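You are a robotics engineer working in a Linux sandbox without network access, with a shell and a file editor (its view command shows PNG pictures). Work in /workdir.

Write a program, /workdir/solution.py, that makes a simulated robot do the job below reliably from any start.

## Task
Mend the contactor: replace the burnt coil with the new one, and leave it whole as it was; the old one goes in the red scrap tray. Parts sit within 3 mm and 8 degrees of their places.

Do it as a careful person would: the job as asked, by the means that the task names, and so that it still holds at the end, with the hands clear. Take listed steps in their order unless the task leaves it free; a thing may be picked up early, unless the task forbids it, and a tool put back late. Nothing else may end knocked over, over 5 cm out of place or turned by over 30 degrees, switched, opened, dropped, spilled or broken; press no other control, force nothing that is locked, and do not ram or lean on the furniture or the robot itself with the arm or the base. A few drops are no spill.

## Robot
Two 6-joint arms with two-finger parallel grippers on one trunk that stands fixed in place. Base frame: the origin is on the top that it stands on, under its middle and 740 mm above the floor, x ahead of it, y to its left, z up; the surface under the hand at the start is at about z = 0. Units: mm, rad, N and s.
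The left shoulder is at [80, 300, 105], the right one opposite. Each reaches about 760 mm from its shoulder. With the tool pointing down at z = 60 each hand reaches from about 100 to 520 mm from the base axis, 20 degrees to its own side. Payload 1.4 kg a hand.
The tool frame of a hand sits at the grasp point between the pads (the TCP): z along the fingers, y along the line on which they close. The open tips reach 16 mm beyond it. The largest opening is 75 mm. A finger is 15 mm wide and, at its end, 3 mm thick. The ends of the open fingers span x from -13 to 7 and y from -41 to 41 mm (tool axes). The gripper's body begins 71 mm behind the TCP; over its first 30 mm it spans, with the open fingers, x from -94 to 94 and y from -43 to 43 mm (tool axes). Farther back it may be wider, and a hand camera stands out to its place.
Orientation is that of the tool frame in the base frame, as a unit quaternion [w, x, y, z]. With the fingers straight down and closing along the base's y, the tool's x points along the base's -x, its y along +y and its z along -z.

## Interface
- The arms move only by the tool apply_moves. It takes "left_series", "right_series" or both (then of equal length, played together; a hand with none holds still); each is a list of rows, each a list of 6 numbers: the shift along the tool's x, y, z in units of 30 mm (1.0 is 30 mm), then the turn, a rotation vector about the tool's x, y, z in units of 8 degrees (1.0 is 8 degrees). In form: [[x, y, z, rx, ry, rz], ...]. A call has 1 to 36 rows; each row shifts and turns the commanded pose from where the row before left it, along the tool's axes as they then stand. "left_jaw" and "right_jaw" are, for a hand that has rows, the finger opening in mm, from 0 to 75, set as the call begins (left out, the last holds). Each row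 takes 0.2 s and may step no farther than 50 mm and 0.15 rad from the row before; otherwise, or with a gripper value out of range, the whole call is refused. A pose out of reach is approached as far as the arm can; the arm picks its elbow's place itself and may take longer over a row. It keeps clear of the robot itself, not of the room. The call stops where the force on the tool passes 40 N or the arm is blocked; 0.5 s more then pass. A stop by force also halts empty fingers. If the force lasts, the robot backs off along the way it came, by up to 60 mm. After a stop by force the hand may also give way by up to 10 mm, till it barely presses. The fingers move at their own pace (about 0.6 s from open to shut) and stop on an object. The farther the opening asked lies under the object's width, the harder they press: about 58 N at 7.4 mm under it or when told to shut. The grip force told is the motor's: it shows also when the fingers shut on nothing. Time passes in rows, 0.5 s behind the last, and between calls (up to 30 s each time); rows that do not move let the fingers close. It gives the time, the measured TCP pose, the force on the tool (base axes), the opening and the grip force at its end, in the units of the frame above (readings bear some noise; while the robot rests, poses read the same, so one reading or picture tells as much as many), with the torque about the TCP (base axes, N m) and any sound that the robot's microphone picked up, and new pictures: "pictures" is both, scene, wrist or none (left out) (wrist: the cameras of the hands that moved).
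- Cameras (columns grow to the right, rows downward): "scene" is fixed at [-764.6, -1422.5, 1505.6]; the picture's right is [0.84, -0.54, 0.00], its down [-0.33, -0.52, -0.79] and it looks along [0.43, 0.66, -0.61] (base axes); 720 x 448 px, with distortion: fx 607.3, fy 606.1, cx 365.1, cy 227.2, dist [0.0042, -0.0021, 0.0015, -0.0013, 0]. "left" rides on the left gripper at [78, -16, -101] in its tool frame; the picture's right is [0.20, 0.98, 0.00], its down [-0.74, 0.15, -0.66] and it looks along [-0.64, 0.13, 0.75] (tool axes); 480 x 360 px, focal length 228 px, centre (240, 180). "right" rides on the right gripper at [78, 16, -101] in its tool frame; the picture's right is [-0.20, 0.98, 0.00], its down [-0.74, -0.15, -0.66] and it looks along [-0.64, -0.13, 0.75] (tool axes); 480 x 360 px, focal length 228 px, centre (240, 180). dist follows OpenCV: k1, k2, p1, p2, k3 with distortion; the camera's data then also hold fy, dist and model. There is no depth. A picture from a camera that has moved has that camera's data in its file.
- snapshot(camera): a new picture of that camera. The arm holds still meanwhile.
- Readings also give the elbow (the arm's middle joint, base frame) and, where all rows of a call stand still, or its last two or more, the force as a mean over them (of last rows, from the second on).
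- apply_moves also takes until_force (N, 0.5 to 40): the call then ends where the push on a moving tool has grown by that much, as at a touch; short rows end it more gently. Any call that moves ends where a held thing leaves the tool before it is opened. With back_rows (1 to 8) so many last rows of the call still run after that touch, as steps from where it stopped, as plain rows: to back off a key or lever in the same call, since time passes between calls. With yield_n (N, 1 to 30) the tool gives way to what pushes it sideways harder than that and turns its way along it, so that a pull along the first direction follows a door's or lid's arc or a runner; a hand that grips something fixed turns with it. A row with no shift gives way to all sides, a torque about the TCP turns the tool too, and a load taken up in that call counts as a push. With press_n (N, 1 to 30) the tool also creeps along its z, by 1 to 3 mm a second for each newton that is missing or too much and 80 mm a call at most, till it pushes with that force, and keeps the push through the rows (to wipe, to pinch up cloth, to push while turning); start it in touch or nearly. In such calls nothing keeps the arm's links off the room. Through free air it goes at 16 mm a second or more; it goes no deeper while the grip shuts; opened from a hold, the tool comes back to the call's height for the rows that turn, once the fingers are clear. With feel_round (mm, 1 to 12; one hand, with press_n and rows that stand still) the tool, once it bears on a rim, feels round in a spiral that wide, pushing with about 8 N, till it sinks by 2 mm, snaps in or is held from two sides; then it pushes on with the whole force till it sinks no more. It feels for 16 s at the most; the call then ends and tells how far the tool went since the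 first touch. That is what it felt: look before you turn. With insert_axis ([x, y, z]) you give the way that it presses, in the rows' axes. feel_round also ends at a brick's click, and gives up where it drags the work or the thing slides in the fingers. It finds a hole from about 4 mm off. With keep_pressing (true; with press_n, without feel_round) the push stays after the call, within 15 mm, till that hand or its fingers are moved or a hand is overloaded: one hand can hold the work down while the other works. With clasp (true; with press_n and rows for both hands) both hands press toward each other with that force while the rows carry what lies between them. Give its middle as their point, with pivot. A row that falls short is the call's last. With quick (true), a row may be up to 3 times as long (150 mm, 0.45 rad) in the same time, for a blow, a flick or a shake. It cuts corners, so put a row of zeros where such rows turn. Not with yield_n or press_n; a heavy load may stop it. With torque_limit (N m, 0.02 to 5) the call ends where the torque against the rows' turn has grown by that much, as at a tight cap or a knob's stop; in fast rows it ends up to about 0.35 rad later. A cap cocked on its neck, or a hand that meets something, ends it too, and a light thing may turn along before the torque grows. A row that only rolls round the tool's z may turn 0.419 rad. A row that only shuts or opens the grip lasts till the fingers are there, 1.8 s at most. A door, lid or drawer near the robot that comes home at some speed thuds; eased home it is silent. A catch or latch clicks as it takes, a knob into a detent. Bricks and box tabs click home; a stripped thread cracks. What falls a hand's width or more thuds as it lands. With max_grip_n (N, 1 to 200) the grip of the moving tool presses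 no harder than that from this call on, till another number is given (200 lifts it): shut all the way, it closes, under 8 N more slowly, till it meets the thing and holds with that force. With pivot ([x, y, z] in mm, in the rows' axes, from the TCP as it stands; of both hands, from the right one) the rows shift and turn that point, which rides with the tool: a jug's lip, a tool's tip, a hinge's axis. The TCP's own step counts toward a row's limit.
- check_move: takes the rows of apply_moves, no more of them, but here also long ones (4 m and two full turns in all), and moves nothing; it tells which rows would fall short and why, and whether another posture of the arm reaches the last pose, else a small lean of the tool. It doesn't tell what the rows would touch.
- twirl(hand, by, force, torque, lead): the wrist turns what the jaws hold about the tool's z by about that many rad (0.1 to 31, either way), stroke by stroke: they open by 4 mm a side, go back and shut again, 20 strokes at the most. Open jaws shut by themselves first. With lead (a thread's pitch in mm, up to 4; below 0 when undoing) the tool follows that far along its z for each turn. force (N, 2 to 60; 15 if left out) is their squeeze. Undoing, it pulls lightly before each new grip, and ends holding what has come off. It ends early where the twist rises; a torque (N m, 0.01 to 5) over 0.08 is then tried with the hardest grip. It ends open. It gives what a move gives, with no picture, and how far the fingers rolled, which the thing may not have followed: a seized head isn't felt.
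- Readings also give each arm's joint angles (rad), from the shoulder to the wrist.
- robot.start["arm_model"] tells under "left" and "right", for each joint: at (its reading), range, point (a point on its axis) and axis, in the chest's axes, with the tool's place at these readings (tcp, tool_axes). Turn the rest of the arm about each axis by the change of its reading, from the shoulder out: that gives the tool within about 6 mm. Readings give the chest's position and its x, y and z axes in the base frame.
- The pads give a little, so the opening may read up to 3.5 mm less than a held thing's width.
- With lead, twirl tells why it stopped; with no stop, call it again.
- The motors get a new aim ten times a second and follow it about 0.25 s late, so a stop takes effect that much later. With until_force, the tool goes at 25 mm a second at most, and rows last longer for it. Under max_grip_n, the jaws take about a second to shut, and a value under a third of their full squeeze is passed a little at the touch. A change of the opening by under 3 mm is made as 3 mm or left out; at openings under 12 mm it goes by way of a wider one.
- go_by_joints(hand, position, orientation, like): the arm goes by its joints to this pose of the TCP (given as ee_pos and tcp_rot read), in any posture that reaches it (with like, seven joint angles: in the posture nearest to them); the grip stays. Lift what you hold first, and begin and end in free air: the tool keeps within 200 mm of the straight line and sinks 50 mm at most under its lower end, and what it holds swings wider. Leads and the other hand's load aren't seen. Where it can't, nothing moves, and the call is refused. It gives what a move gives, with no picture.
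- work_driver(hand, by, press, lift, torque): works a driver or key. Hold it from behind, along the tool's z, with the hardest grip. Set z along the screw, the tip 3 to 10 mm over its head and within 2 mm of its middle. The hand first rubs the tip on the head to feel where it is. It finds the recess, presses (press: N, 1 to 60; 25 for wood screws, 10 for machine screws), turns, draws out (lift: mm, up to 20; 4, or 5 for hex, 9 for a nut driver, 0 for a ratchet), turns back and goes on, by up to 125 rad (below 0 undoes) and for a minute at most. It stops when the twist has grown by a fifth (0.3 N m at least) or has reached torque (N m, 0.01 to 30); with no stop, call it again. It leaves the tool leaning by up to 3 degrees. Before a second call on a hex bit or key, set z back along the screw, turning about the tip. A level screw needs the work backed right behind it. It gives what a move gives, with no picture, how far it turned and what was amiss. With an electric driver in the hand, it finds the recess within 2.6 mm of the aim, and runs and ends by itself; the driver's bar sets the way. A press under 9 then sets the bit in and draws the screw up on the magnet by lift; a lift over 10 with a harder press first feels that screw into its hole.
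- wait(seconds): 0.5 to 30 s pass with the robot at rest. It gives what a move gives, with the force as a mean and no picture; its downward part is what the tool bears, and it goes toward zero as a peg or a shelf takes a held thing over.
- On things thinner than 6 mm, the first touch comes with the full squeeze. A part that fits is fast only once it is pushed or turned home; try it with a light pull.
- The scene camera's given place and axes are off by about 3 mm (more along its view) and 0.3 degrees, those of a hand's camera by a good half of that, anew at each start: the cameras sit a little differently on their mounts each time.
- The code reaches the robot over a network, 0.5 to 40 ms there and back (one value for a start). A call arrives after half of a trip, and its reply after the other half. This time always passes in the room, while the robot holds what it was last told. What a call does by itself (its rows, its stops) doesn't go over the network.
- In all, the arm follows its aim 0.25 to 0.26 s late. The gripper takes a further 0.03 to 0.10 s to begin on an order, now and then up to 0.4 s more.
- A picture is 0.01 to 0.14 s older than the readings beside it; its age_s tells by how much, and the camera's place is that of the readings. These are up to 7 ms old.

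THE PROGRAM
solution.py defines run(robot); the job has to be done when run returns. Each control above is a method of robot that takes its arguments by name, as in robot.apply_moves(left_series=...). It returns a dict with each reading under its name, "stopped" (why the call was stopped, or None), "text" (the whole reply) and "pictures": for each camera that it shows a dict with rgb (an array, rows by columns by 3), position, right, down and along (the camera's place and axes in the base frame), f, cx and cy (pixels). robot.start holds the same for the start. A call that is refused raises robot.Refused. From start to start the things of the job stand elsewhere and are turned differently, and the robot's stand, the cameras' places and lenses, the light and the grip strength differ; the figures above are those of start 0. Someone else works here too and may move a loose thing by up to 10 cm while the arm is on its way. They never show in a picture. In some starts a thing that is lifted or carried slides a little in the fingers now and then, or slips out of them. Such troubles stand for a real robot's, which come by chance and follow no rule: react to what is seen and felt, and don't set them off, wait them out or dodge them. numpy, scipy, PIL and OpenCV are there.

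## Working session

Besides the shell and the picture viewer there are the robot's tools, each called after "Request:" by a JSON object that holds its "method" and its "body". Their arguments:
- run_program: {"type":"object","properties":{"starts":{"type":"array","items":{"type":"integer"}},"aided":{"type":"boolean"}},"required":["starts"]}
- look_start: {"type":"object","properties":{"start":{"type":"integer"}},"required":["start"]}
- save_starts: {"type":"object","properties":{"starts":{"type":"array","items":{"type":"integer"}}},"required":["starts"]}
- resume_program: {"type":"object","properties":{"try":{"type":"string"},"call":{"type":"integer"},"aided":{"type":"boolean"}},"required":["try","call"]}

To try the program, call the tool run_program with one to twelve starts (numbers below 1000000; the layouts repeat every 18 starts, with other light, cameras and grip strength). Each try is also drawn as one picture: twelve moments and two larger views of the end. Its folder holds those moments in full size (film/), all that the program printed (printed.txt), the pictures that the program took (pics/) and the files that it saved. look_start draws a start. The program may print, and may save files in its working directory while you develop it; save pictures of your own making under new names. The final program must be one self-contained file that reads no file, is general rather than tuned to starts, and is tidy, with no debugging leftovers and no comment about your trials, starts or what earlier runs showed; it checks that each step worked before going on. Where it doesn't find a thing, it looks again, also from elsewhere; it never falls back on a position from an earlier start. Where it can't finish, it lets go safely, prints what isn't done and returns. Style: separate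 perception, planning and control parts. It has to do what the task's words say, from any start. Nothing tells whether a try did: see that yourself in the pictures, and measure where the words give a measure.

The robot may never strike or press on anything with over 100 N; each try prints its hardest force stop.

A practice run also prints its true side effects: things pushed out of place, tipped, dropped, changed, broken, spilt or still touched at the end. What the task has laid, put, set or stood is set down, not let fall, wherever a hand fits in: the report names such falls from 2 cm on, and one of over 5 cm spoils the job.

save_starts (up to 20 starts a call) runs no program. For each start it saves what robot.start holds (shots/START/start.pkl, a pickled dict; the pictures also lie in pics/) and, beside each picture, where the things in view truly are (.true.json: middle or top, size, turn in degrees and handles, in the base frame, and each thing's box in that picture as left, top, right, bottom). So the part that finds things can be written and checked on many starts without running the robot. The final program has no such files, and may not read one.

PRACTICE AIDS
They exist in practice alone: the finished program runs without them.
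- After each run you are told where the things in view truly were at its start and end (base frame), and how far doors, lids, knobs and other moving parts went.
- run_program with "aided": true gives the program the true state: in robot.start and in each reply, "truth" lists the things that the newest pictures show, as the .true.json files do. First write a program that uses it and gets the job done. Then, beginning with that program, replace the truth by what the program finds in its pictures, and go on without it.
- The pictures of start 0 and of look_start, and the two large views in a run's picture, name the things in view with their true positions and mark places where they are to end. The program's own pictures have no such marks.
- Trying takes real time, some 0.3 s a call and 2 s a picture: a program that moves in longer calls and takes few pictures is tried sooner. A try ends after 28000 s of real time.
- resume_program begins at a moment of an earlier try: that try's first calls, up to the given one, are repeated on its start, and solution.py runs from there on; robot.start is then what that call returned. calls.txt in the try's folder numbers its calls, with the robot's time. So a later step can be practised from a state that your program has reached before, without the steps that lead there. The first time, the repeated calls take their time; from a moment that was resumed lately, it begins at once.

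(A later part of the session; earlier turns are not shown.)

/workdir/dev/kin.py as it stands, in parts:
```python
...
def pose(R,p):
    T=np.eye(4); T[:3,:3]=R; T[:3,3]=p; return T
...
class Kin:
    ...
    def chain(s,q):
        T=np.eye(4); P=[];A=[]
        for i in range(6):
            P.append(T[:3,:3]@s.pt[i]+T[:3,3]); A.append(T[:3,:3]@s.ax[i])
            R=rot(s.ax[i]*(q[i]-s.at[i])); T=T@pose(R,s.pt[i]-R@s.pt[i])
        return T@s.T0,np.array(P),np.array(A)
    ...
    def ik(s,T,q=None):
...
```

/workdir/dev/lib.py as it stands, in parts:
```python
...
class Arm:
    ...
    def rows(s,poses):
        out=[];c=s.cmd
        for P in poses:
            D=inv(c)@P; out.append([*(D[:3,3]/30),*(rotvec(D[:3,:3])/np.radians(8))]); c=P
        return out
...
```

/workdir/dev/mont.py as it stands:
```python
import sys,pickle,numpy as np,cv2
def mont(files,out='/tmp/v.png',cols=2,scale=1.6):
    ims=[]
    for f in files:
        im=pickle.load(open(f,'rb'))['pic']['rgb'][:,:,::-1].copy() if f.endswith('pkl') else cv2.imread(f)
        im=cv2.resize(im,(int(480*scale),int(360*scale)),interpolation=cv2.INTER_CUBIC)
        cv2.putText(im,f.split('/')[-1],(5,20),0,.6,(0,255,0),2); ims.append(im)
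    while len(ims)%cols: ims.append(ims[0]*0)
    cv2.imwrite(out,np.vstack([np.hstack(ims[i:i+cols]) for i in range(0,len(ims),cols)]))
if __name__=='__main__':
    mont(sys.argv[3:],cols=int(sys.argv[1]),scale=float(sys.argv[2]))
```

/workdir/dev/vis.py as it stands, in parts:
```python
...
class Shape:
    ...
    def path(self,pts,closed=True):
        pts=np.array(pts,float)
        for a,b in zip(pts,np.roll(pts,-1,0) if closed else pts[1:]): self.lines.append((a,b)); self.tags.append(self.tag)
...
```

```bash
cd /workdir; cat > /tmp/t4.py <<'E'
import pickle,json,glob,numpy as np,cv2
ims=[]
for s in range(18):
    st=pickle.load(open(f'shots/{s}/start.pkl','rb')); p=st['pictures']['scene']
    R=np.array([p['right'],p['down'],p['along']]); X=np.array([[x,y,z] for x in(0,600) for y in(-420,420) for z in(0,200)])
    c=(X-p['position'])@R.T; u=c[:,:2]/c[:,2:]*p['f']+[p['cx'],p['cy']]
    lo=u.min(0);hi=u.max(0); m=(lo+hi)/2; w=max(hi[0]-lo[0],(hi[1]-lo[1])*4/3)*.8; k=400/w
    im=cv2.warpAffine(p['rgb'][:,:,::-1],np.array([[k,0,200-k*m[0]],[0,k,150-k*m[1]]]),(400,300),flags=cv2.INTER_CUBIC)
    cv2.putText(im,str(s),(5,20),0,.7,(0,255,0),2); ims.append(im)
ims+=[ims[0]*0]*2
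cv2.imwrite('/tmp/v.png',np.vstack([np.hstack(ims[i:i+5]) for i in range(0,20,5)]))
E
python3 /tmp/t4.py; ls shots/3/pics; python3 -c "
import json,glob
for s in range(18):
    d=json.load(open(glob.glob(f'/workdir/shots/{s}/pics/*scene*true.json')[0]))
    d=d if isinstance(d,list) else d.get('things',d)
    print(s,[(t['name'][-7:],[round(x) for x in t['centre'][:2]],round(t['yaw'])) for t in d if 'centre' in t and t['centre'][0]<800 and abs(t['centre'][1])<800])
print(d)
"
```

```text
000_left.json
000_left.png
000_left.true.json
000_right.json
000_right.png
000_right.true.json
000_scene.json
000_scene.png
000_scene.true.json
0 [('ew coil', [80, 145], 36), ('r cover', [300, 50], -90), ('ap tray', [320, -220], -90), ('leaflet', [512, -45], -89), ('rts box', [620, -420], -96)]
1 [('ew coil', [299, 238], -8), ('r cover', [300, 50], -90), ('ap tray', [320, -220], -90), ('leaflet', [544, 97], -91), ('rts box', [620, -420], -96)]
2 [('ew coil', [165, 163], 65), ('r cover', [350, 100], -90), ('ap tray', [370, -170], -90), ('leaflet', [580, 220], -96), ('rts box', [670, -370], -96)]
3 [('ew coil', [231, 180], -43), ('carrier', [300, 50], -90), ('r cover', [300, 50], -90), ('ap tray', [320, -220], -90), ('rts box', [620, -420], -96), ('leaflet', [535, -32], -86)]
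4 [('ew coil', [272, 71], 152), ('carrier', [250, -100], -90), ('r cover', [250, -100], -90), ('ap tray', [270, -370], -90), ('leaflet', [497, -126], -89), ('rts box', [570, -570], -96)]
5 [('ew coil', [231, -16], 168), ('r cover', [300, -150], -90), ('ap tray', [320, -420], -90), ('leaflet', [529, -67], -84), ('rts box', [620, -620], -96)]
6 [('ew coil', [230, 217], -135), ('carrier', [300, 50], -90), ('r cover', [300, 50], -90), ('ap tray', [320, -220], -90), ('rts box', [620, -420], -96), ('leaflet', [543, 8], -84)]
7 [('ew coil', [20, 88], -23), ('carrier', [200, -50], -90), ('r cover', [200, -50], -90), ('ap tray', [220, -320], -90), ('leaflet', [461, -98], -93), ('rts box', [520, -520], -96), (' bottle', [730, 50], 90)]Traceback (most recent call last):
  File "<string>", line 6, in <module>
    print(s,[(t['name'][-7:],[round(x) for x in t['centre'][:2]],round(t['yaw'])) for t in d if 'centre' in t and t['centre'][0]<800 and abs(t['centre'][1])<800])
                                                                       ~^^^^^^^
KeyError: 'yaw'
```

View /tmp/v.png

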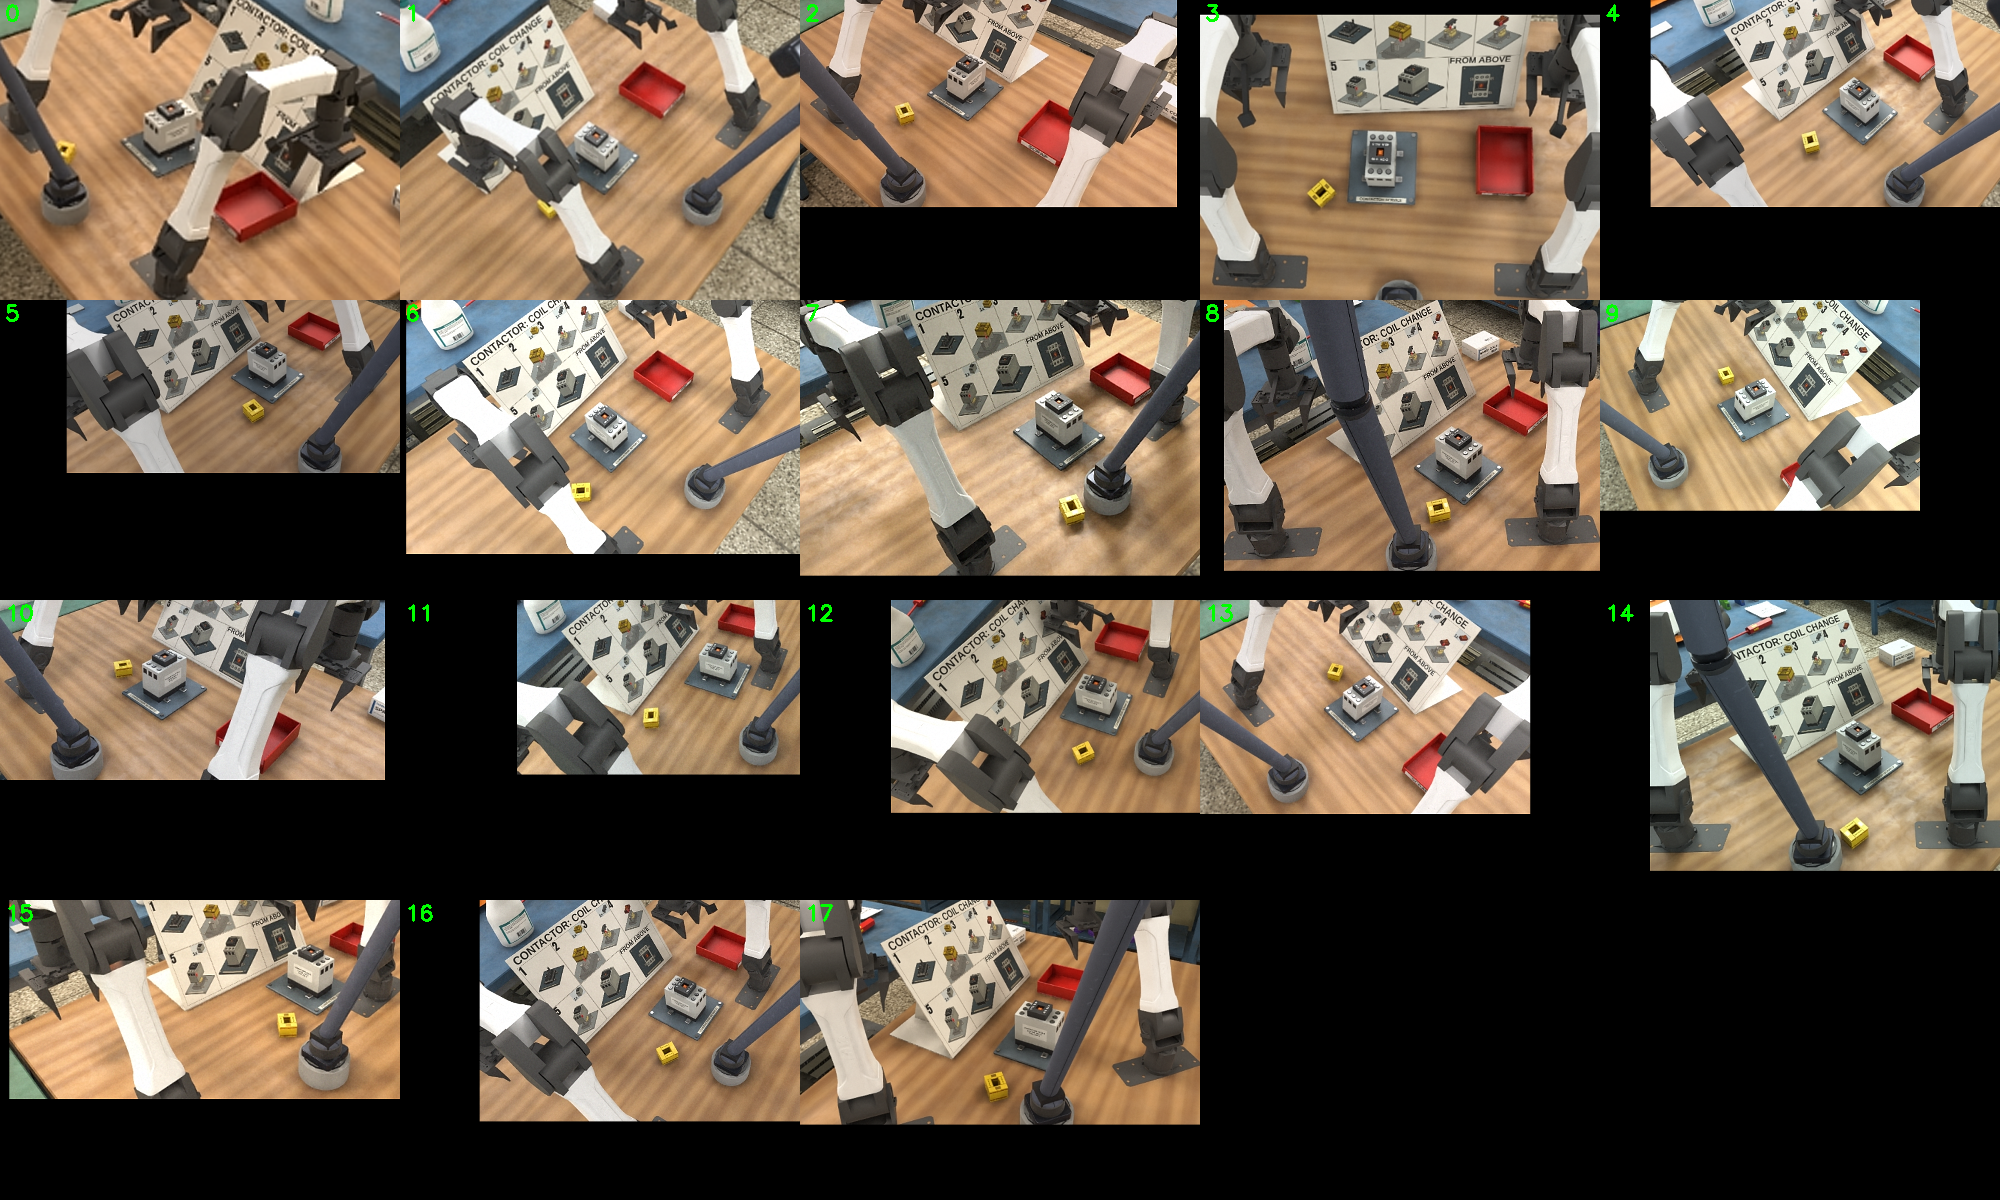

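Request:
{"method": "save_starts", "body": {"starts": [18,19,20,21,22,23,24,25,26,27,28,29,30,31,32,33,34,35]}}

```text
shots/18: start.pkl, pics/000_scene.true.json, pics/000_right.true.json, pics/000_left.true.json
shots/19: start.pkl, pics/000_scene.true.json, pics/000_right.true.json, pics/000_left.true.json
shots/20: start.pkl, pics/000_scene.true.json, pics/000_right.true.json, pics/000_left.true.json
shots/21: start.pkl, pics/000_scene.true.json, pics/000_right.true.json, pics/000_left.true.json
shots/22: start.pkl, pics/000_scene.true.json, pics/000_right.true.json, pics/000_left.true.json
shots/23: start.pkl, pics/000_scene.true.json, pics/000_right.true.json, pics/000_left.true.json
shots/24: start.pkl, pics/000_scene.true.json, pics/000_right.true.json, pics/000_left.true.json
shots/25: start.pkl, pics/000_scene.true.json, pics/000_right.true.json, pics/000_left.true.json
shots/26: start.pkl, pics/000_scene.true.json, pics/000_right.true.json, pics/000_left.true.json
shots/27: start.pkl, pics/000_scene.true.json, pics/000_right.true.json, pics/000_left.true.json
shots/28: start.pkl, pics/000_scene.true.json, pics/000_right.true.json, pics/000_left.true.json
shots/29: start.pkl, pics/000_scene.true.json, pics/000_right.true.json, pics/000_left.true.json
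shots/30: start.pkl, pics/000_scene.true.json, pics/000_right.true.json, pics/000_left.true.json
shots/31: start.pkl, pics/000_scene.true.json, pics/000_right.true.json, pics/000_left.true.json
shots/32: start.pkl, pics/000_scene.true.json, pics/000_right.true.json, pics/000_left.true.json
shots/33: start.pkl, pics/000_scene.true.json, pics/000_right.true.json, pics/000_left.true.json
shots/34: start.pkl, pics/000_scene.true.json, pics/000_right.true.json, pics/000_left.true.json
shots/35: start.pkl, pics/000_scene.true.json, pics/000_right.true.json, pics/000_left.true.json
```

Request:
{"method": "save_starts", "body": {"starts": [36,37,38,39,40,41,42,43,44,45,46,47,48,49,50,51,52,53]}}

```text
shots/36: start.pkl, pics/000_scene.true.json, pics/000_right.true.json, pics/000_left.true.json
shots/37: start.pkl, pics/000_scene.true.json, pics/000_right.true.json, pics/000_left.true.json
shots/38: start.pkl, pics/000_scene.true.json, pics/000_right.true.json, pics/000_left.true.json
shots/39: start.pkl, pics/000_scene.true.json, pics/000_right.true.json, pics/000_left.true.json
shots/40: start.pkl, pics/000_scene.true.json, pics/000_right.true.json, pics/000_left.true.json
shots/41: start.pkl, pics/000_scene.true.json, pics/000_right.true.json, pics/000_left.true.json
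shots/42: start.pkl, pics/000_scene.true.json, pics/000_right.true.json, pics/000_left.true.json
shots/43: start.pkl, pics/000_scene.true.json, pics/000_right.true.json, pics/000_left.true.json
shots/44: start.pkl, pics/000_scene.true.json, pics/000_right.true.json, pics/000_left.true.json
shots/45: start.pkl, pics/000_scene.true.json, pics/000_right.true.json, pics/000_left.true.json
shots/46: start.pkl, pics/000_scene.true.json, pics/000_right.true.json, pics/000_left.true.json
shots/47: start.pkl, pics/000_scene.true.json, pics/000_right.true.json, pics/000_left.true.json
shots/48: start.pkl, pics/000_scene.true.json, pics/000_right.true.json, pics/000_left.true.json
shots/49: start.pkl, pics/000_scene.true.json, pics/000_right.true.json, pics/000_left.true.json
shots/50: start.pkl, pics/000_scene.true.json, pics/000_right.true.json, pics/000_left.true.json
shots/51: start.pkl, pics/000_scene.true.json, pics/000_right.true.json, pics/000_left.true.json
shots/52: start.pkl, pics/000_scene.true.json, pics/000_right.true.json, pics/000_left.true.json
shots/53: start.pkl, pics/000_scene.true.json, pics/000_right.true.json, pics/000_left.true.json
```

```bash
cd /workdir; cat > dev/tru.py <<'E'
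import json,glob,pickle,numpy as np
def truth(s):
    out={}
    for f in glob.glob(f'/workdir/shots/{s}/pics/*true.json'):
        d=json.load(open(f)); d=d if isinstance(d,list) else d.get('things',d)
        for t in d:
            if 'centre' in t: out[t['name']]=t
    return out
def start(s): return pickle.load(open(f'/workdir/shots/{s}/start.pkl','rb'))
E
python3 -c "
import sys; sys.path.insert(0,'dev')
from tru import *
for s in sorted(range(54),key=lambda s:(s%18,s)):
    t=truth(s); p=start(s)['pictures']['scene']
    print(s,[[round(x) for x in t[n]['centre'][:2]]+[round(t[n].get('yaw',999))] if n in t else None for n in('contactor cover','new coil','red scrap tray','contactor leaflet')],np.round(p['position']).astype(int).tolist())
print(t['contactor leaflet'],t['red scrap tray'], t.keys())
"
```

```text
0 [[300, 50, -90], [80, 145, 36], [320, -220, -90], [512, -45, -89]] [-765, -1422, 1506]
18 [[300, 50, -90], [80, 145, 36], [320, -220, -90], [512, -45, -89]] [-13, -47, 1060]
36 [[300, 50, -90], [80, 145, 36], [320, -220, -90], [512, -45, -89]] [-134, 458, 898]
1 [[300, 50, -90], [299, 238, -8], [320, -220, -90], [544, 97, -91]] [-327, 745, 1442]
19 [[300, 50, -90], [299, 238, -8], [320, -220, -90], [544, 97, -91]] [-168, -464, 717]
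37 [[300, 50, -90], [299, 238, -8], [320, -220, -90], [544, 97, -91]] [-398, 776, 771]
2 [[350, 100, -90], [165, 163, 65], [370, -170, -90], [580, 220, -96]] [-315, -386, 817]
20 [[350, 100, -90], [165, 163, 65], [370, -170, -90], [580, 220, -96]] [-309, -477, 1230]
38 [[350, 100, -90], [165, 163, 65], [370, -170, -90], [580, 220, -96]] [-250, -306, 910]
3 [[300, 50, -90], [231, 180, -43], [320, -220, -90], [535, -32, -86]] [16, -18, 997]
21 [[300, 50, -90], [231, 180, -43], [320, -220, -90], [535, -32, -86]] [-188, 400, 796]
39 [[300, 50, -90], [231, 180, -43], [320, -220, -90], [535, -32, -86]] [-428, -1090, 1138]
4 [[250, -100, -90], [272, 71, 152], [270, -370, -90], [497, -126, -89]] [-195, 335, 871]
22 [[250, -100, -90], [272, 71, 152], [270, -370, -90], [497, -126, -89]] [-297, 467, 689]
40 [[250, -100, -90], [272, 71, 152], [270, -370, -90], [497, -126, -89]] [-283, 485, 683]
5 [[300, -150, -90], [231, -16, 168], [320, -420, -90], [529, -67, -84]] [-267, 445, 758]
23 [[300, -150, -90], [231, -16, 168], [320, -420, -90], [529, -67, -84]] [-187, 423, 835]
41 [[300, -150, -90], [231, -16, 168], [320, -420, -90], [529, -67, -84]] [-415, 670, 984]
6 [[300, 50, -90], [230, 217, -135], [320, -220, -90], [543, 8, -84]] [-110, 350, 864]
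24 [[300, 50, -90], [230, 217, -135], [320, -220, -90], [543, 8, -84]] [-125, 405, 825]
42 [[300, 50, -90], [230, 217, -135], [320, -220, -90], [543, 8, -84]] [-150, 308, 864]
7 [[200, -50, -90], [20, 88, -23], [220, -320, -90], [461, -98, -93]] [-353, 491, 794]
25 [[200, -50, -90], [20, 88, -23], [220, -320, -90], [461, -98, -93]] [-207, 627, 1225]
43 [[200, -50, -90], [20, 88, -23], [220, -320, -90], [461, -98, -93]] [-339, 720, 1109]
8 [[247, -106, -45], [114, -54, 103], [453, -283, -45], [467, 36, -43]] [-409, -71, 738]
26 [[247, -106, -45], [114, -54, 103], [453, -283, -45], [467, 36, -43]] [10, -429, 1356]
44 [[247, -106, -45], [114, -54, 103], [453, -283, -45], [467, 36, -43]] [-369, 22, 768]
9 [[300, 50, -90], [295, 204, -98], [320, -220, -90], [543, 134, -97]] [-71, -415, 845]
27 [[300, 50, -90], None, [320, -220, -90], [543, 134, -97]] [-125, 568, 1166]
45 [[300, 50, -90], [295, 204, -98], [320, -220, -90], [543, 134, -97]] [-109, -530, 732]
10 [[300, 50, -90], [280, 196, 151], [320, -220, -90], [557, 70, -94]] [-249, -503, 593]
28 [[300, 50, -90], [280, 196, 151], [320, -220, -90], [557, 70, -94]] [-321, -551, 1044]
46 [[300, 50, -90], [280, 196, 151], [320, -220, -90], [557, 70, -94]] [-250, 776, 902]
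11 [[200, -200, -90], [302, 33, 118], [220, -470, -90], [455, -173, -91]] [-117, 494, 819]
29 [[200, -200, -90], [302, 33, 118], [220, -470, -90], [455, -173, -91]] [-293, 658, 1086]
47 [[200, -200, -90], [302, 33, 118], [220, -470, -90], [455, -173, -91]] [-168, 546, 734]
12 [[200, -100, -90], [173, 59, 49], [220, -370, -90], [419, -66, -98]] [-56, 464, 868]
30 [[200, -100, -90], [173, 59, 49], [220, -370, -90], [419, -66, -98]] [-167, 521, 769]
48 [[200, -100, -90], [173, 59, 49], [220, -370, -90], [419, -66, -98]] [-255, 495, 737]
13 [[300, 50, -90], [333, 207, -149], [320, -220, -90], [540, 126, -100]] [-162, -356, 820]
31 [[300, 50, -90], [333, 207, -149], [320, -220, -90], [540, 126, -100]] [-106, -469, 780]
49 [[300, 50, -90], [333, 207, -149], [320, -220, -90], [540, 126, -100]] [-308, -736, 930]
14 [[283, -71, -45], [55, -72, 133], [488, -247, -45], [468, 84, -44]] [-450, -147, 697]
32 [[283, -71, -45], [55, -72, 133], [488, -247, -45], [468, 84, -44]] [-337, -81, 832]
50 [[283, -71, -45], [55, -72, 133], [488, -247, -45], [468, 84, -44]] [-446, -113, 700]
15 [[200, -200, -90], [134, -40, 139], [220, -470, -90], [432, -140, -94]] [-360, 531, 654]
33 [[200, -200, -90], [134, -40, 139], [220, -470, -90], [432, -140, -94]] [-444, 713, 988]
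51 [[200, -200, -90], [134, -40, 139], [220, -470, -90], [432, -140, -94]] [-242, 420, 861]
16 [[200, -100, -90], [161, 55, -120], [220, -370, -90], [461, -54, -93]] [-154, 415, 876]
34 [[200, -100, -90], [161, 55, -120], [220, -370, -90], [461, -54, -93]] [-254, 352, 865]
52 [[200, -100, -90], [161, 55, -120], [220, -370, -90], [461, -54, -93]] [-154, 644, 1162]
17 [[212, -71, -45], [109, 67, 179], [417, -247, -45], [448, 49, -46]] [-399, 193, 596]
35 [[212, -71, -45], [109, 67, 179], [417, -247, -45], [448, 49, -46]] [-295, 105, 772]
53 [[212, -71, -45], None, [417, -247, -45], [448, 49, -46]] [-198, -7, 880]
{'name': 'contactor leaflet', 'centre': [448.0, 49.0, 133.0], 'size': [420.0, 193.0, 265.0], 'yaw': -46.0, 'tilt': 0, 'foot_top_z': [0.0, 265.0], 'box': [0, 0, 202, 300]} {'name': 'red scrap tray', 'centre': [417.0, -247.0, 20.0], 'size': [120.0, 150.0, 40.0], 'yaw': -45.0, 'tilt': 0, 'foot_top_z': [0.0, 40.0]} dict_keys(['contact carrier', 'contactor cover', 'red scrap tray', 'spray bottle', 'contactor leaflet', 'spray bottle trigger', 'duct cover', 'parts box'])
```

```bash
cd /workdir; cat > /tmp/t5.py <<'E'
import sys; sys.path.insert(0,'dev')
from tru import *; from kin import *; import cv2
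ims=[]
for s in (9,17,15,18):
    p=start(s)['pictures']['scene']; t=truth(s)['contactor leaflet']
    T=pose(rot([0,0,np.radians(t['yaw']+90)]),[*t['centre'][:2],0])
    R=np.array([p['right'],p['down'],p['along']])
    K=np.array([[p['f'],0,p['cx']-.5],[0,p.get('fy',p['f']),p['cy']-.5],[0,0,1]])
    def pr(X):
        c=(np.array(X,float)@T[:3,:3].T+T[:3,3]-p['position'])@R.T
        return cv2.projectPoints(c,np.zeros(3),np.zeros(3),K,np.array(p['dist']))[0][:,0]
    im=cv2.resize(p['rgb'][:,:,::-1],None,fx=1.4,fy=1.4,interpolation=cv2.INTER_CUBIC)
    for poly,col in(([(-96,-210,0),(-96,210,0),(38,210,265),(38,-210,265)],(0,255,0)),([(-96,-210,0),(-96,210,0),(96,210,0),(96,-210,0)],(255,0,255))):
        cv2.polylines(im,[((pr(poly)+.5)*1.4*8).astype(np.int32)],True,col,1,cv2.LINE_AA,3)
    ims.append(im); print(p['dist'],p['rgb'].shape)
cv2.imwrite('/tmp/v.png',np.vstack([np.hstack(ims[:2]),np.hstack(ims[2:])]))
E
python3 /tmp/t5.py
```

```text
[ 0.0042 -0.0021  0.0015 -0.0013  0.    ] (448, 720, 3)
[ 0.0042 -0.0021  0.0015 -0.0013  0.    ] (448, 720, 3)
[ 0.0042 -0.0021  0.0015 -0.0013  0.    ] (448, 720, 3)
[ 0.0042 -0.0021  0.0015 -0.0013  0.    ] (448, 720, 3)
```

View /tmp/v.png

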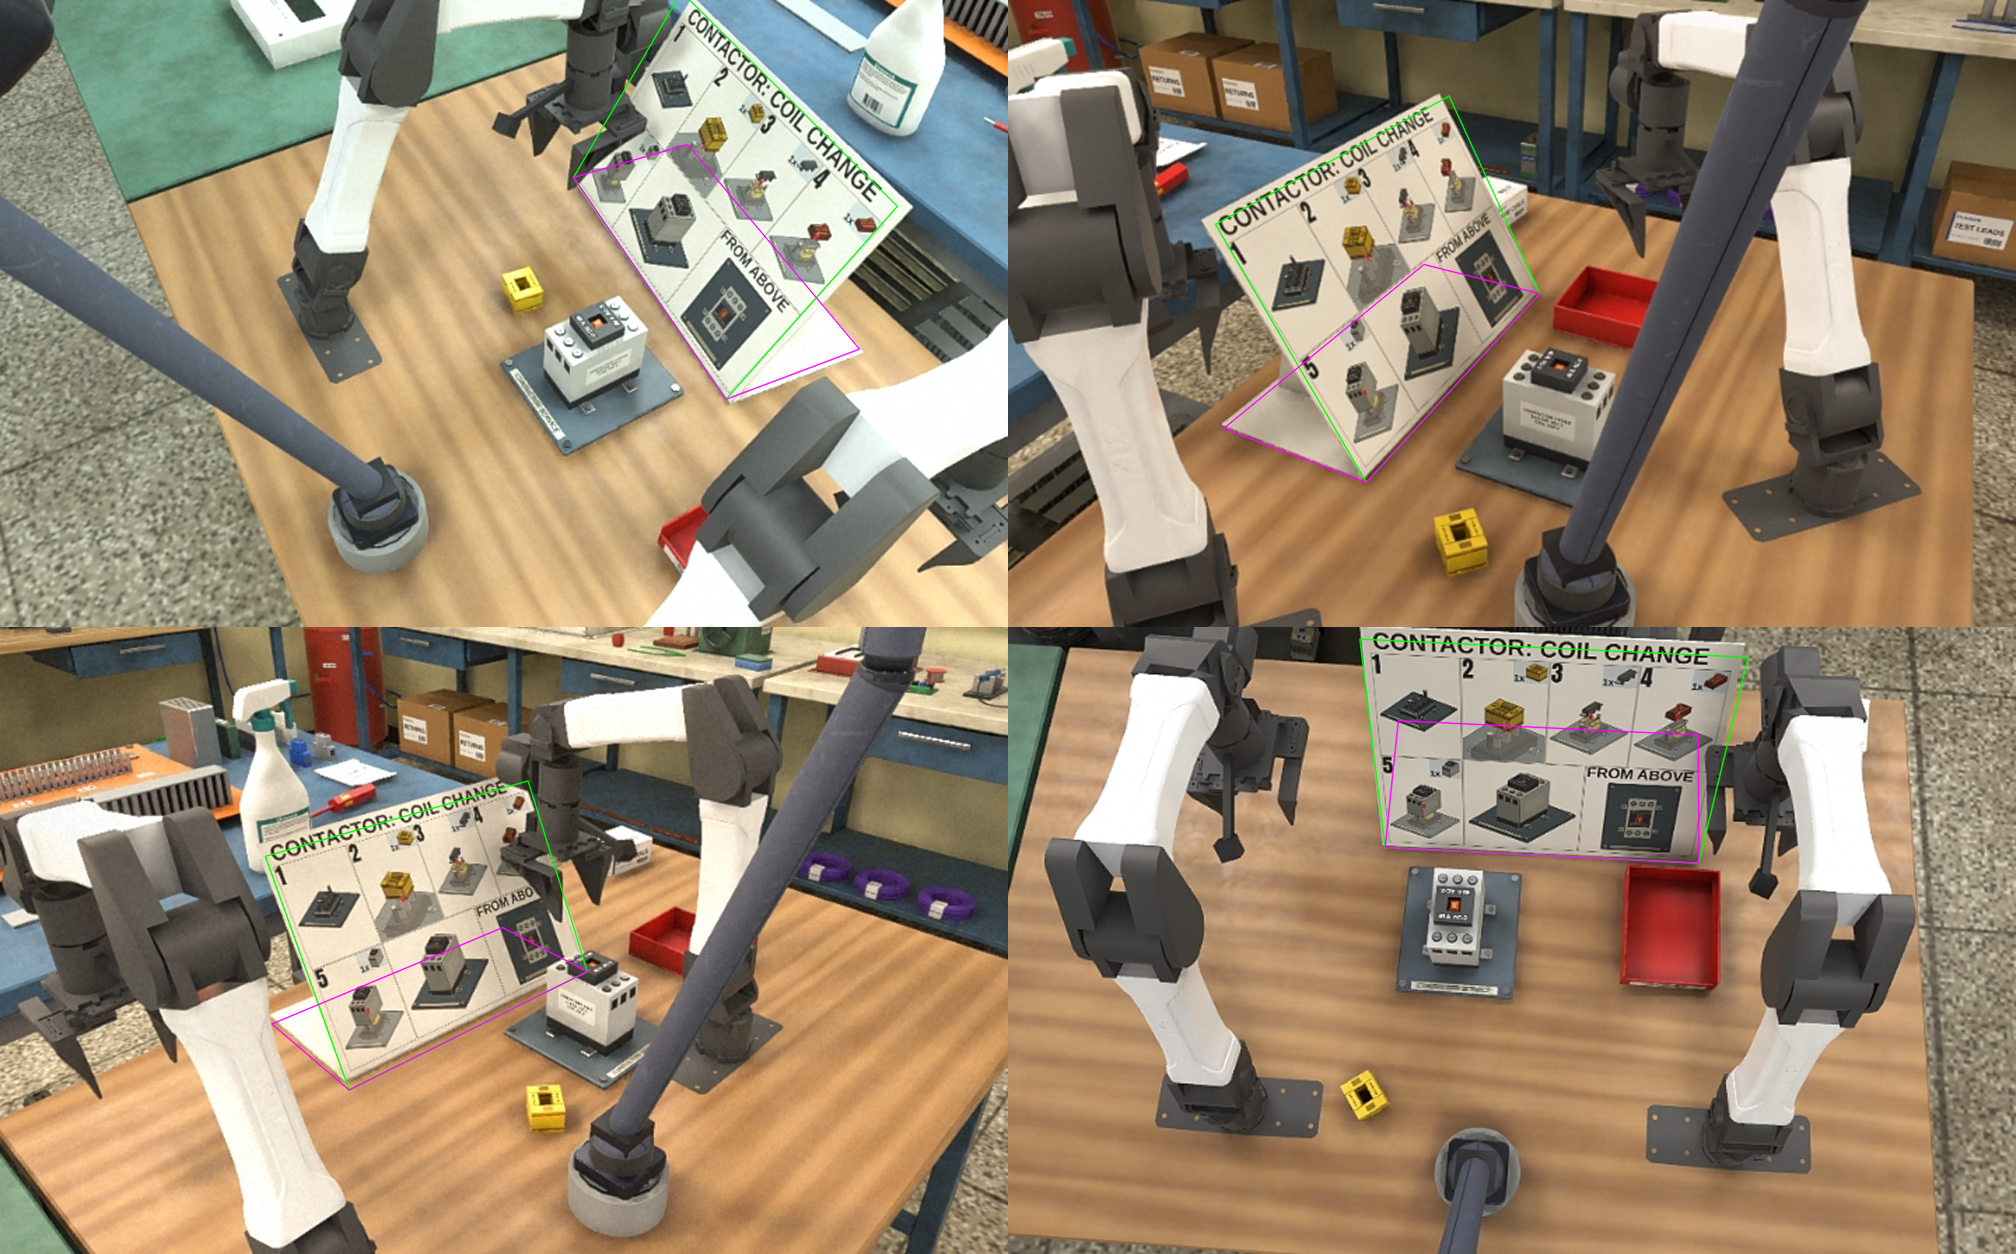

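```bash
cd /workdir; cat > /tmp/t6.py <<'E'
import sys; sys.path.insert(0,'/workdir/dev')
from vis import *
import pickle
np.set_printoptions(suppress=True,linewidth=200)
D=pickle.load(open('/tmp/f7.pkl','rb'))
for st,h in ((1,'left'),(1,'right'),(10,'left'),(16,'right'),(7,'right'),(4,'right')):
    start=pickle.load(open(f'shots/{st}/start.pkl','rb'))
    k=Kin(start,h); prev=None; rows=[]
    for d in D:
        if d['st']!=st or d['h']!=h: continue
        qc=k.ik(d['cmd'],d['q'])[0]; qr=k.ik(d['T'],d['q'])[0]
        if prev is not None:
            rows.append((qc-prev,qc-qr))
            if (st,h)==(1,'left'): print(d['f'][-6:-4],np.degrees(qc-prev).round(1),np.degrees(qc-qr).round(2),(d['T']-d['cmd'])[:3,3].round(1))
        prev=qc
    m,e=np.degrees(np.array(rows)).transpose(1,0,2)
    print(st,h)
    for nm,sel in(('+',m>2),('-',m<-2)): print('  ',nm,[f'{e[sel[:,j],j].mean():.2f}±{e[sel[:,j],j].std():.2f}' for j in range(6)])
print(k.pt,k.ax,k.rng,k.at,k.T0)
E
python3 /tmp/t6.py 2>/dev/null; python3 dev/mont.py 3 1.35 runs/006_start3/{cov_u0,car_up112,arm_up107,old_up95,n1,car_pre}.pkl
```

```text
02 [ 10.2  11.4 -12.9   8.    8.   29.8] [ 0.18  0.67 -0.82  0.64  0.45  0.32] [-0.8  0.8 -0.3]
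03 [-6.4  5.9 -1.2 -2.9 -5.1 -5.7] [-0.26  0.94 -0.96 -0.22 -0.44 -0.71] [-3.6  3.3  0.6]
04 [ 4.1 -4.1  5.9 -0.9  0.7  4.1] [ 0.12 -0.54  0.42 -0.3   0.2   0.06] [ 0.5 -0.5 -0.9]
05 [ 8.9 -6.8  8.5 -2.3  5.6  8.3] [ 0.28 -0.6   0.51 -0.27  0.43  0.54] [ 0.7 -0.6 -0.6]
06 [  4.6  -2.4  11.9 -10.4   5.2   4. ] [ 0.32 -0.1   0.05 -0.1   0.5   0.6 ] [ 0.   0.8 -0.5]
07 [ 0.   1.1  5.9 -7.   0.   0. ] [ 0.2   0.88  0.31 -0.34  0.43  0.45] [ 0.  -0.3  5.2]
08 [-0.  -1.1 -5.9  7.  -0.   0. ] [ 0.3  -0.12 -1.06  0.5   0.54  0.58] [-1.3  3.2 -5.7]
09 [ -4.6   2.4 -11.9  10.4  -5.2  -4. ] [-0.26  0.55 -0.71  0.35 -0.35 -0.43] [-1.   1.  -0.6]
10 [-8.9  6.8 -8.5  2.3 -5.6 -8.3] [-0.26  0.66 -0.8   0.42 -0.29 -0.21] [-1.5  0.9 -0.2]
11 [-1.7 -2.7  3.  -0.6 -0.3 -1.7] [-0.3  -0.56  0.59 -0.16 -0.33 -0.28] [ 0.8 -2.2 -0.1]
12 [ 1.7  2.7 -3.   0.6  0.3  1.7] [ 0.36  0.9  -0.83  0.12 -0.08  0.39] [-0.3  4.3  0.8]
13 [ 1.6  2.8 -3.2  0.8  0.3  1.6] [ 0.3   0.81 -0.92  0.49  0.21  0.44] [-0.3  2.6  0.2]
14 [-1.6 -2.8  3.2 -0.8 -0.3 -1.6] [-0.09 -0.5   0.49 -0.23 -0.1  -0.11] [ 0.6 -1.2 -0.4]
15 [ 0.   0.5 -0.7  1.9  1.2  8.1] [-0.11  0.06 -0.3   0.29  0.21  0.37] [-1.  -0.5 -1. ]
16 [-0.  -0.5  0.7 -1.9 -1.2 -8.1] [-0.18 -0.46  0.31 -0.58 -0.32 -0.46] [-0.6  0.4 -1. ]
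17 [ 3.6 -4.2  5.2 -5.   7.1  2.4] [ 0.24 -0.65  0.67 -0.58  0.53  0.2 ] [ 0.1 -0.5 -0.5]
18 [-3.6  4.2 -5.2  5.  -7.1 -2.4] [-0.24  0.49 -0.41  0.19 -0.3  -0.3 ] [-1.   0.4  0.7]
19 [ -5.   -8.4   9.1  -6.4  -9.9 -44.3] [-0.16 -0.22  0.15 -0.05 -0.33 -0.15] [ 0.4 -0.4 -0.3]
20 [-11.5  -5.1   5.2  -3.7  -9.9 -29.9] [-0.29 -0.4   0.36 -0.22 -0.43 -0.57] [ 0.1 -0.8 -0.2]
21 [ 8.5  0.3 -6.   5.9 16.1 45.8] [ 0.45  0.41 -0.64  0.49  0.68  0.47] [-0.2  0.9 -1.1]
1 left
   + ['0.27±0.11', '0.72±0.16', '0.40±0.19', '0.43±0.14', '0.52±0.09', '0.36±0.18']
   - ['-0.25±0.04', '-0.45±0.18', '-0.77±0.18', '-0.25±0.16', '-0.36±0.06', '-0.40±0.19']
1 right
   + ['0.17±0.05', '1.02±0.22', '0.12±0.18', '0.74±0.31', '0.52±0.20', '0.48±0.16']
   - ['-0.38±0.07', '-0.56±0.12', '-1.24±0.29', '-0.16±0.12', '-0.62±0.08', '-0.41±0.12']
10 left
   + ['0.17±0.08', '0.70±0.20', '0.40±0.30', '0.44±0.15', '0.41±0.09', '0.39±0.12']
   - ['-0.13±0.28', '-0.45±0.18', '-0.71±0.23', '-0.60±0.22', '-0.32±0.17', '-0.32±0.31']
16 right
   + ['0.38±0.16', '0.53±0.08', '0.36±0.21', '0.49±0.36', '0.55±0.13', '0.54±0.26']
   - ['-0.07±0.22', '-0.19±0.13', '-0.94±0.19', '-0.18±0.08', '-0.33±0.16', '-0.23±0.25']
7 right
   + ['0.21±0.27', '0.56±0.24', '0.41±0.23', '0.47±0.42', '0.32±0.24', '0.25±0.34']
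   - ['-0.58±0.18', '-0.52±0.28', '-0.70±0.26', '-0.21±0.19', '-0.57±0.12', '-0.56±0.24']
4 right
   + ['0.44±0.23', '0.46±0.21', '0.41±0.13', '0.57±0.17', '0.56±0.22', '0.39±0.21']
   - ['-0.15±0.20', '-0.34±0.10', '-0.74±0.26', '-0.23±0.23', '-0.27±0.10', '-0.32±0.18']
[[  59.9 -299.9   64.1]
 [  79.9 -299.7  105. ]
 [ 193.5 -298.7  343.4]
 [ 444.9 -296.4  363.4]
 [ 483.  -296.1  288.7]
 [ 442.9 -296.2  254.1]] [[ 0.          0.          1.        ]
 [-0.00899964  0.9999595   0.        ]
 [-0.00899964  0.9999595   0.        ]
 [-0.00899964  0.9999595   0.        ]
 [-0.99979204 -0.00899993  0.01829985]
 [-0.01830021  0.00650007 -0.99981141]] [[-2.58309  3.01942]
 [-1.53589  2.05949]
 [ 0.03491  3.05433]
 [-1.53589  1.53589]
 [ 0.03491  3.10669]
 [-2.05949  2.05949]] [0.00908 0.44471 1.28666 1.42838 1.56416 0.00803] [[  -0.99983212   -0.00084043   -0.01830345  396.5       ]
 [  -0.00095941    0.99997847    0.0064921  -295.4       ]
 [   0.0182976     0.00650857   -0.9998114   123.9       ]
 [   0.            0.            0.            1.        ]]
```

View /tmp/v.png

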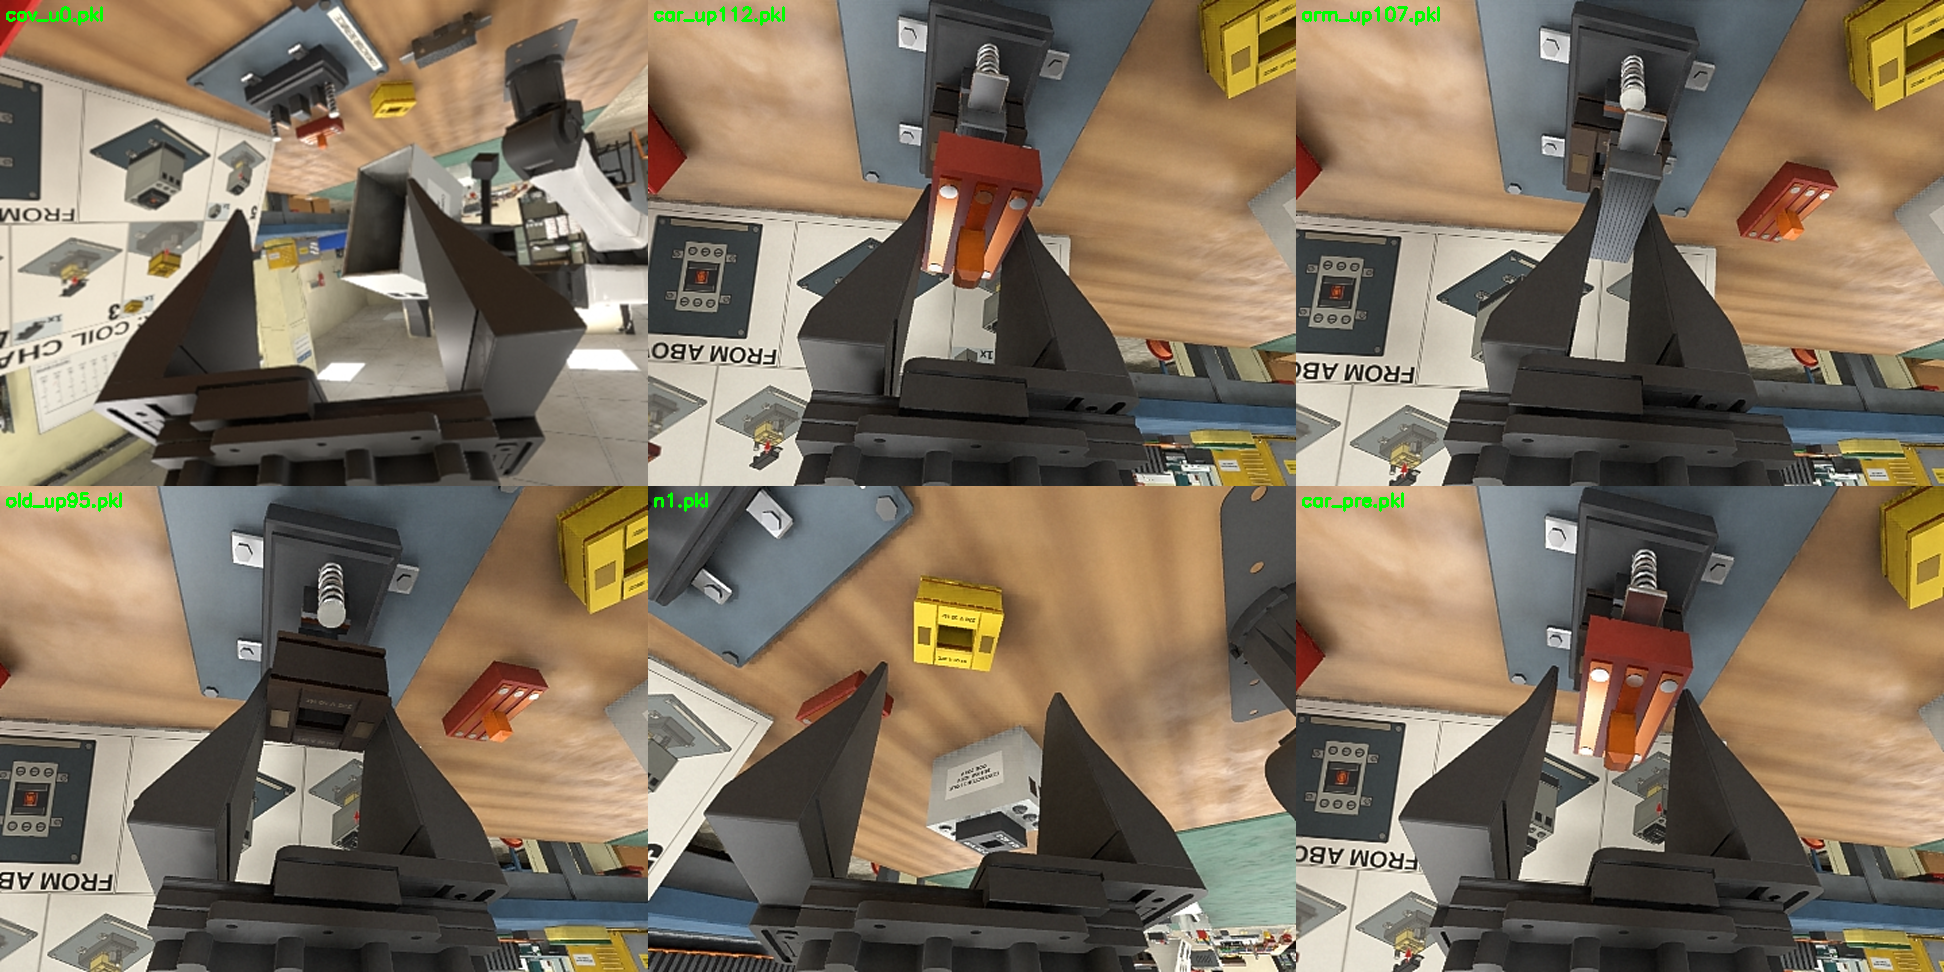

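```bash
cd /workdir; grep -h -i -E "short|reach|stop|heard|blocked" runs/00[2-7]*/printed.txt | cut -c1-420 | sort | uniq | awk '{k=substr($0,1,40); if(c[k]++<1) print}' | head -20; head -5 runs/006_start3/calls.txt | cut -c1-250; python3 -c "
import pickle
s=pickle.load(open('shots/3/start.pkl','rb')); print(s.keys()); print({k:(v if k!='rgb' else 0) for k,v in s['pictures']['left'].items()}); print(s['pictures']['scene'].keys()); print(s['arm_model']['left'].keys())"
```

```text
       ["left hand out of reach, approached as far as the arm can: row 2 (row 2: the arm would meet the robot's body; short by 20.0 mm and 0.087 rad)"]
       ["right hand out of reach, approached as far as the arm can: row 1 (row 1: the arm would meet the robot's body; short by 17.0 mm and 0.017 rad)"]
       ['heard: pop']
       ['left hand out of reach, approached as far as the arm can: row 1 (row 1: the arm would meet the other arm; short by 20.0 mm and 0.017 rad)']
 left t 17.0 pos [299.7  44.3  93.3] cmd [300.  46. 104.] F [ 1.2 -0.9 -1.6] w 57.8 ff 55.6 [('heard', 'pop')]
STOP stopped in row 11 (left hand): the force on the tool changed by as much as was asked; the commanded pose now lies on the row's line, as far along as the tool got
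STOP stopped in row 13 (left hand): the force on the tool changed by as much as was asked; the commanded pose now lies on the row's line, as far along as the tool got
STOP stopped in row 5 (left hand): the force on the tool passed its limit at 49 N (the readings are from after the stop); the commanded pose is now the measured one
STOP stopped in row 7 (left hand): the force on the tool changed by as much as was asked; the commanded pose now lies on the row's line, as far along as the tool got
STOP stopped in row 8 (left hand): the force on the tool changed by as much as was asked; the commanded pose now lies on the row's line, as far along as the tool got
['left hand out of reach, approached as far as the arm can: row 1 (row 1: the arm would meet the other arm; short by 3.0 mm and 0.0 rad)', "left joints allow a turn about the tool's z of: [0.0, -1.222]"] [{'name': 'contact carrier', 'centre': [300.0, 50.0, 91.0], 'size': [36.0, 68.0, 40.0], 'yaw': -90.0, 'tilt': 0, 'foot_top_z': [71.0, 111.0]}, {'name': 'contactor cover', 'centre': [300.0, 50.0, 70.0], 'size': [58.0,
dict_keys(['stopped', 'text', 'taken', 'truth', 'pictures']) taken
unreachable [200. -70. 170.] [1.21 0.51 0.98 1.56 1.82 1.2 ] -0.025098965366316284
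unreachable [300. -80. 160.] [1.01 0.88 0.37 1.74 1.79 0.99] -0.20678415344586787
unreachable [300. -80. 170.] [1.01 1.03 0.04 1.92 1.79 0.99] -9
{'stopped': None, 'text': 'left hand would fall short: row 2, 3, 4, 5 (row 2: joint 4 at its end (1 is at the shoulder); short by 6.0 mm and 0.0 rad; no clear posture reaches the last pose from here; it does with the tool turned by [0.0, -0.524, 0.0] rad about the base axes)', 'left hand would fall short': 'row 2, 3, 4, 5 (row 2: joint 4 at its end (1 is at the shoulder); short by 6.0 mm and 0.0 rad; no clear posture
{'stopped': None, 'time': 0.9, 'left_ee_pos': [396.6, 294.7, 121.1], 'left_tcp_rot': [-0.003, 0.0, 1.0, -0.004], 'left_force': [-0.2, -0.7, -0.3], 'left_mean force': [0.04, 0.0, -0.13], 'left_ft_torque': [0.03, 0.01, 0.02], 'left_grip_width': 75.0, 'left_finger_force': 0.0, 'left_joint angles': [0.01, 0.433, 0.0, 1.314, 1.401, 1.562, 0.01], 'left_elbow': [191.1, 298.9, 345.2], 'right_ee_pos': [396.0, -295.2, 123.7], 
1 1.4 s apply_moves
2 2.5 s apply_moves
3 4.6 s apply_moves
4 5.5 s apply_moves
5 7.8 s apply_moves
dict_keys(['stopped', 'text', 'time', 'left_ee_pos', 'left_tcp_rot', 'left_force', 'left_ft_torque', 'left_grip_width', 'left_finger_force', 'left_joint angles', 'left_elbow', 'right_ee_pos', 'right_tcp_rot', 'right_force', 'right_ft_torque', 'right_grip_width', 'right_finger_force', 'right_joint angles', 'right_elbow', 'chest position', 'chest axes', 'pictures', 'arm_model'])
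{'position': array([319.9, 280.7, 223. ]), 'right': array([-0.2046,  0.9788, -0.0075]), 'down': array([0.744 , 0.1605, 0.6486]), 'along': array([ 0.6361,  0.1271, -0.7611]), 'f': 227.8, 'cx': 240.0, 'cy': 180.0, 'age_s': 0.018, 'rgb': 0}
dict_keys(['position', 'right', 'down', 'along', 'f', 'cx', 'cy', 'fy', 'dist', 'model', 'age_s', 'rgb'])
dict_keys(['at', 'range', 'point', 'axis', 'slides', 'tcp', 'tool_axes'])
```

```bash
cd /workdir; cat > /tmp/t7.py <<'E'
import sys; sys.path.insert(0,'dev')
from tru import *; from kin import *; import cv2
ims=[]
for s in (0,39,9,15):
    st=start(s); p=st['pictures']['scene']
    R=np.array([p['right'],p['down'],p['along']]); k=1.3
    im=cv2.resize(p['rgb'][:,:,::-1],None,fx=k,fy=k,interpolation=cv2.INTER_CUBIC)
    def ball(X,r,col):
        c=(np.array(X,float)-p['position'])@R.T
        if c[2]>50: cv2.circle(im,tuple(((c[:2]/c[2]*p['f']+[p['cx'],p['cy']])*k*8).astype(int)),int(r*p['f']/c[2]*k*8),col,1,cv2.LINE_AA,3)
    for z in range(100,800,80): ball((-.25*(z-100),0,z),22,(0,255,0))
    ball((0,0,25),45,(0,255,0))
    for h in('left','right'):
        K=Kin(st,h); T,P,A=K.chain(K.at)
        for a,b,r in((P[0]*[1,1,0],P[1],40),(P[1],P[2],38),(P[2],P[3],38),(P[3],P[5],42)):
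            for t in(0,.33,.66,1): ball(a+(b-a)*t,r,(255,255,0))
        for x,y,z,r in((80,16 if h=='right' else -16,-105,20),(-44,0,-110,42),(-44,45,-80,35),(-44,-45,-80,35),(-15,50,-45,22),(-15,-50,-45,22),(0,40,10,6),(0,-40,10,6)): ball(T[:3,:3]@[x,y,z]+T[:3,3],r,(255,0,255))
    ims.append(im)
cv2.imwrite('/tmp/v.png',np.vstack([np.hstack(ims[:2]),np.hstack(ims[2:])]))
E
python3 /tmp/t7.py
```

```text
(no output)
```

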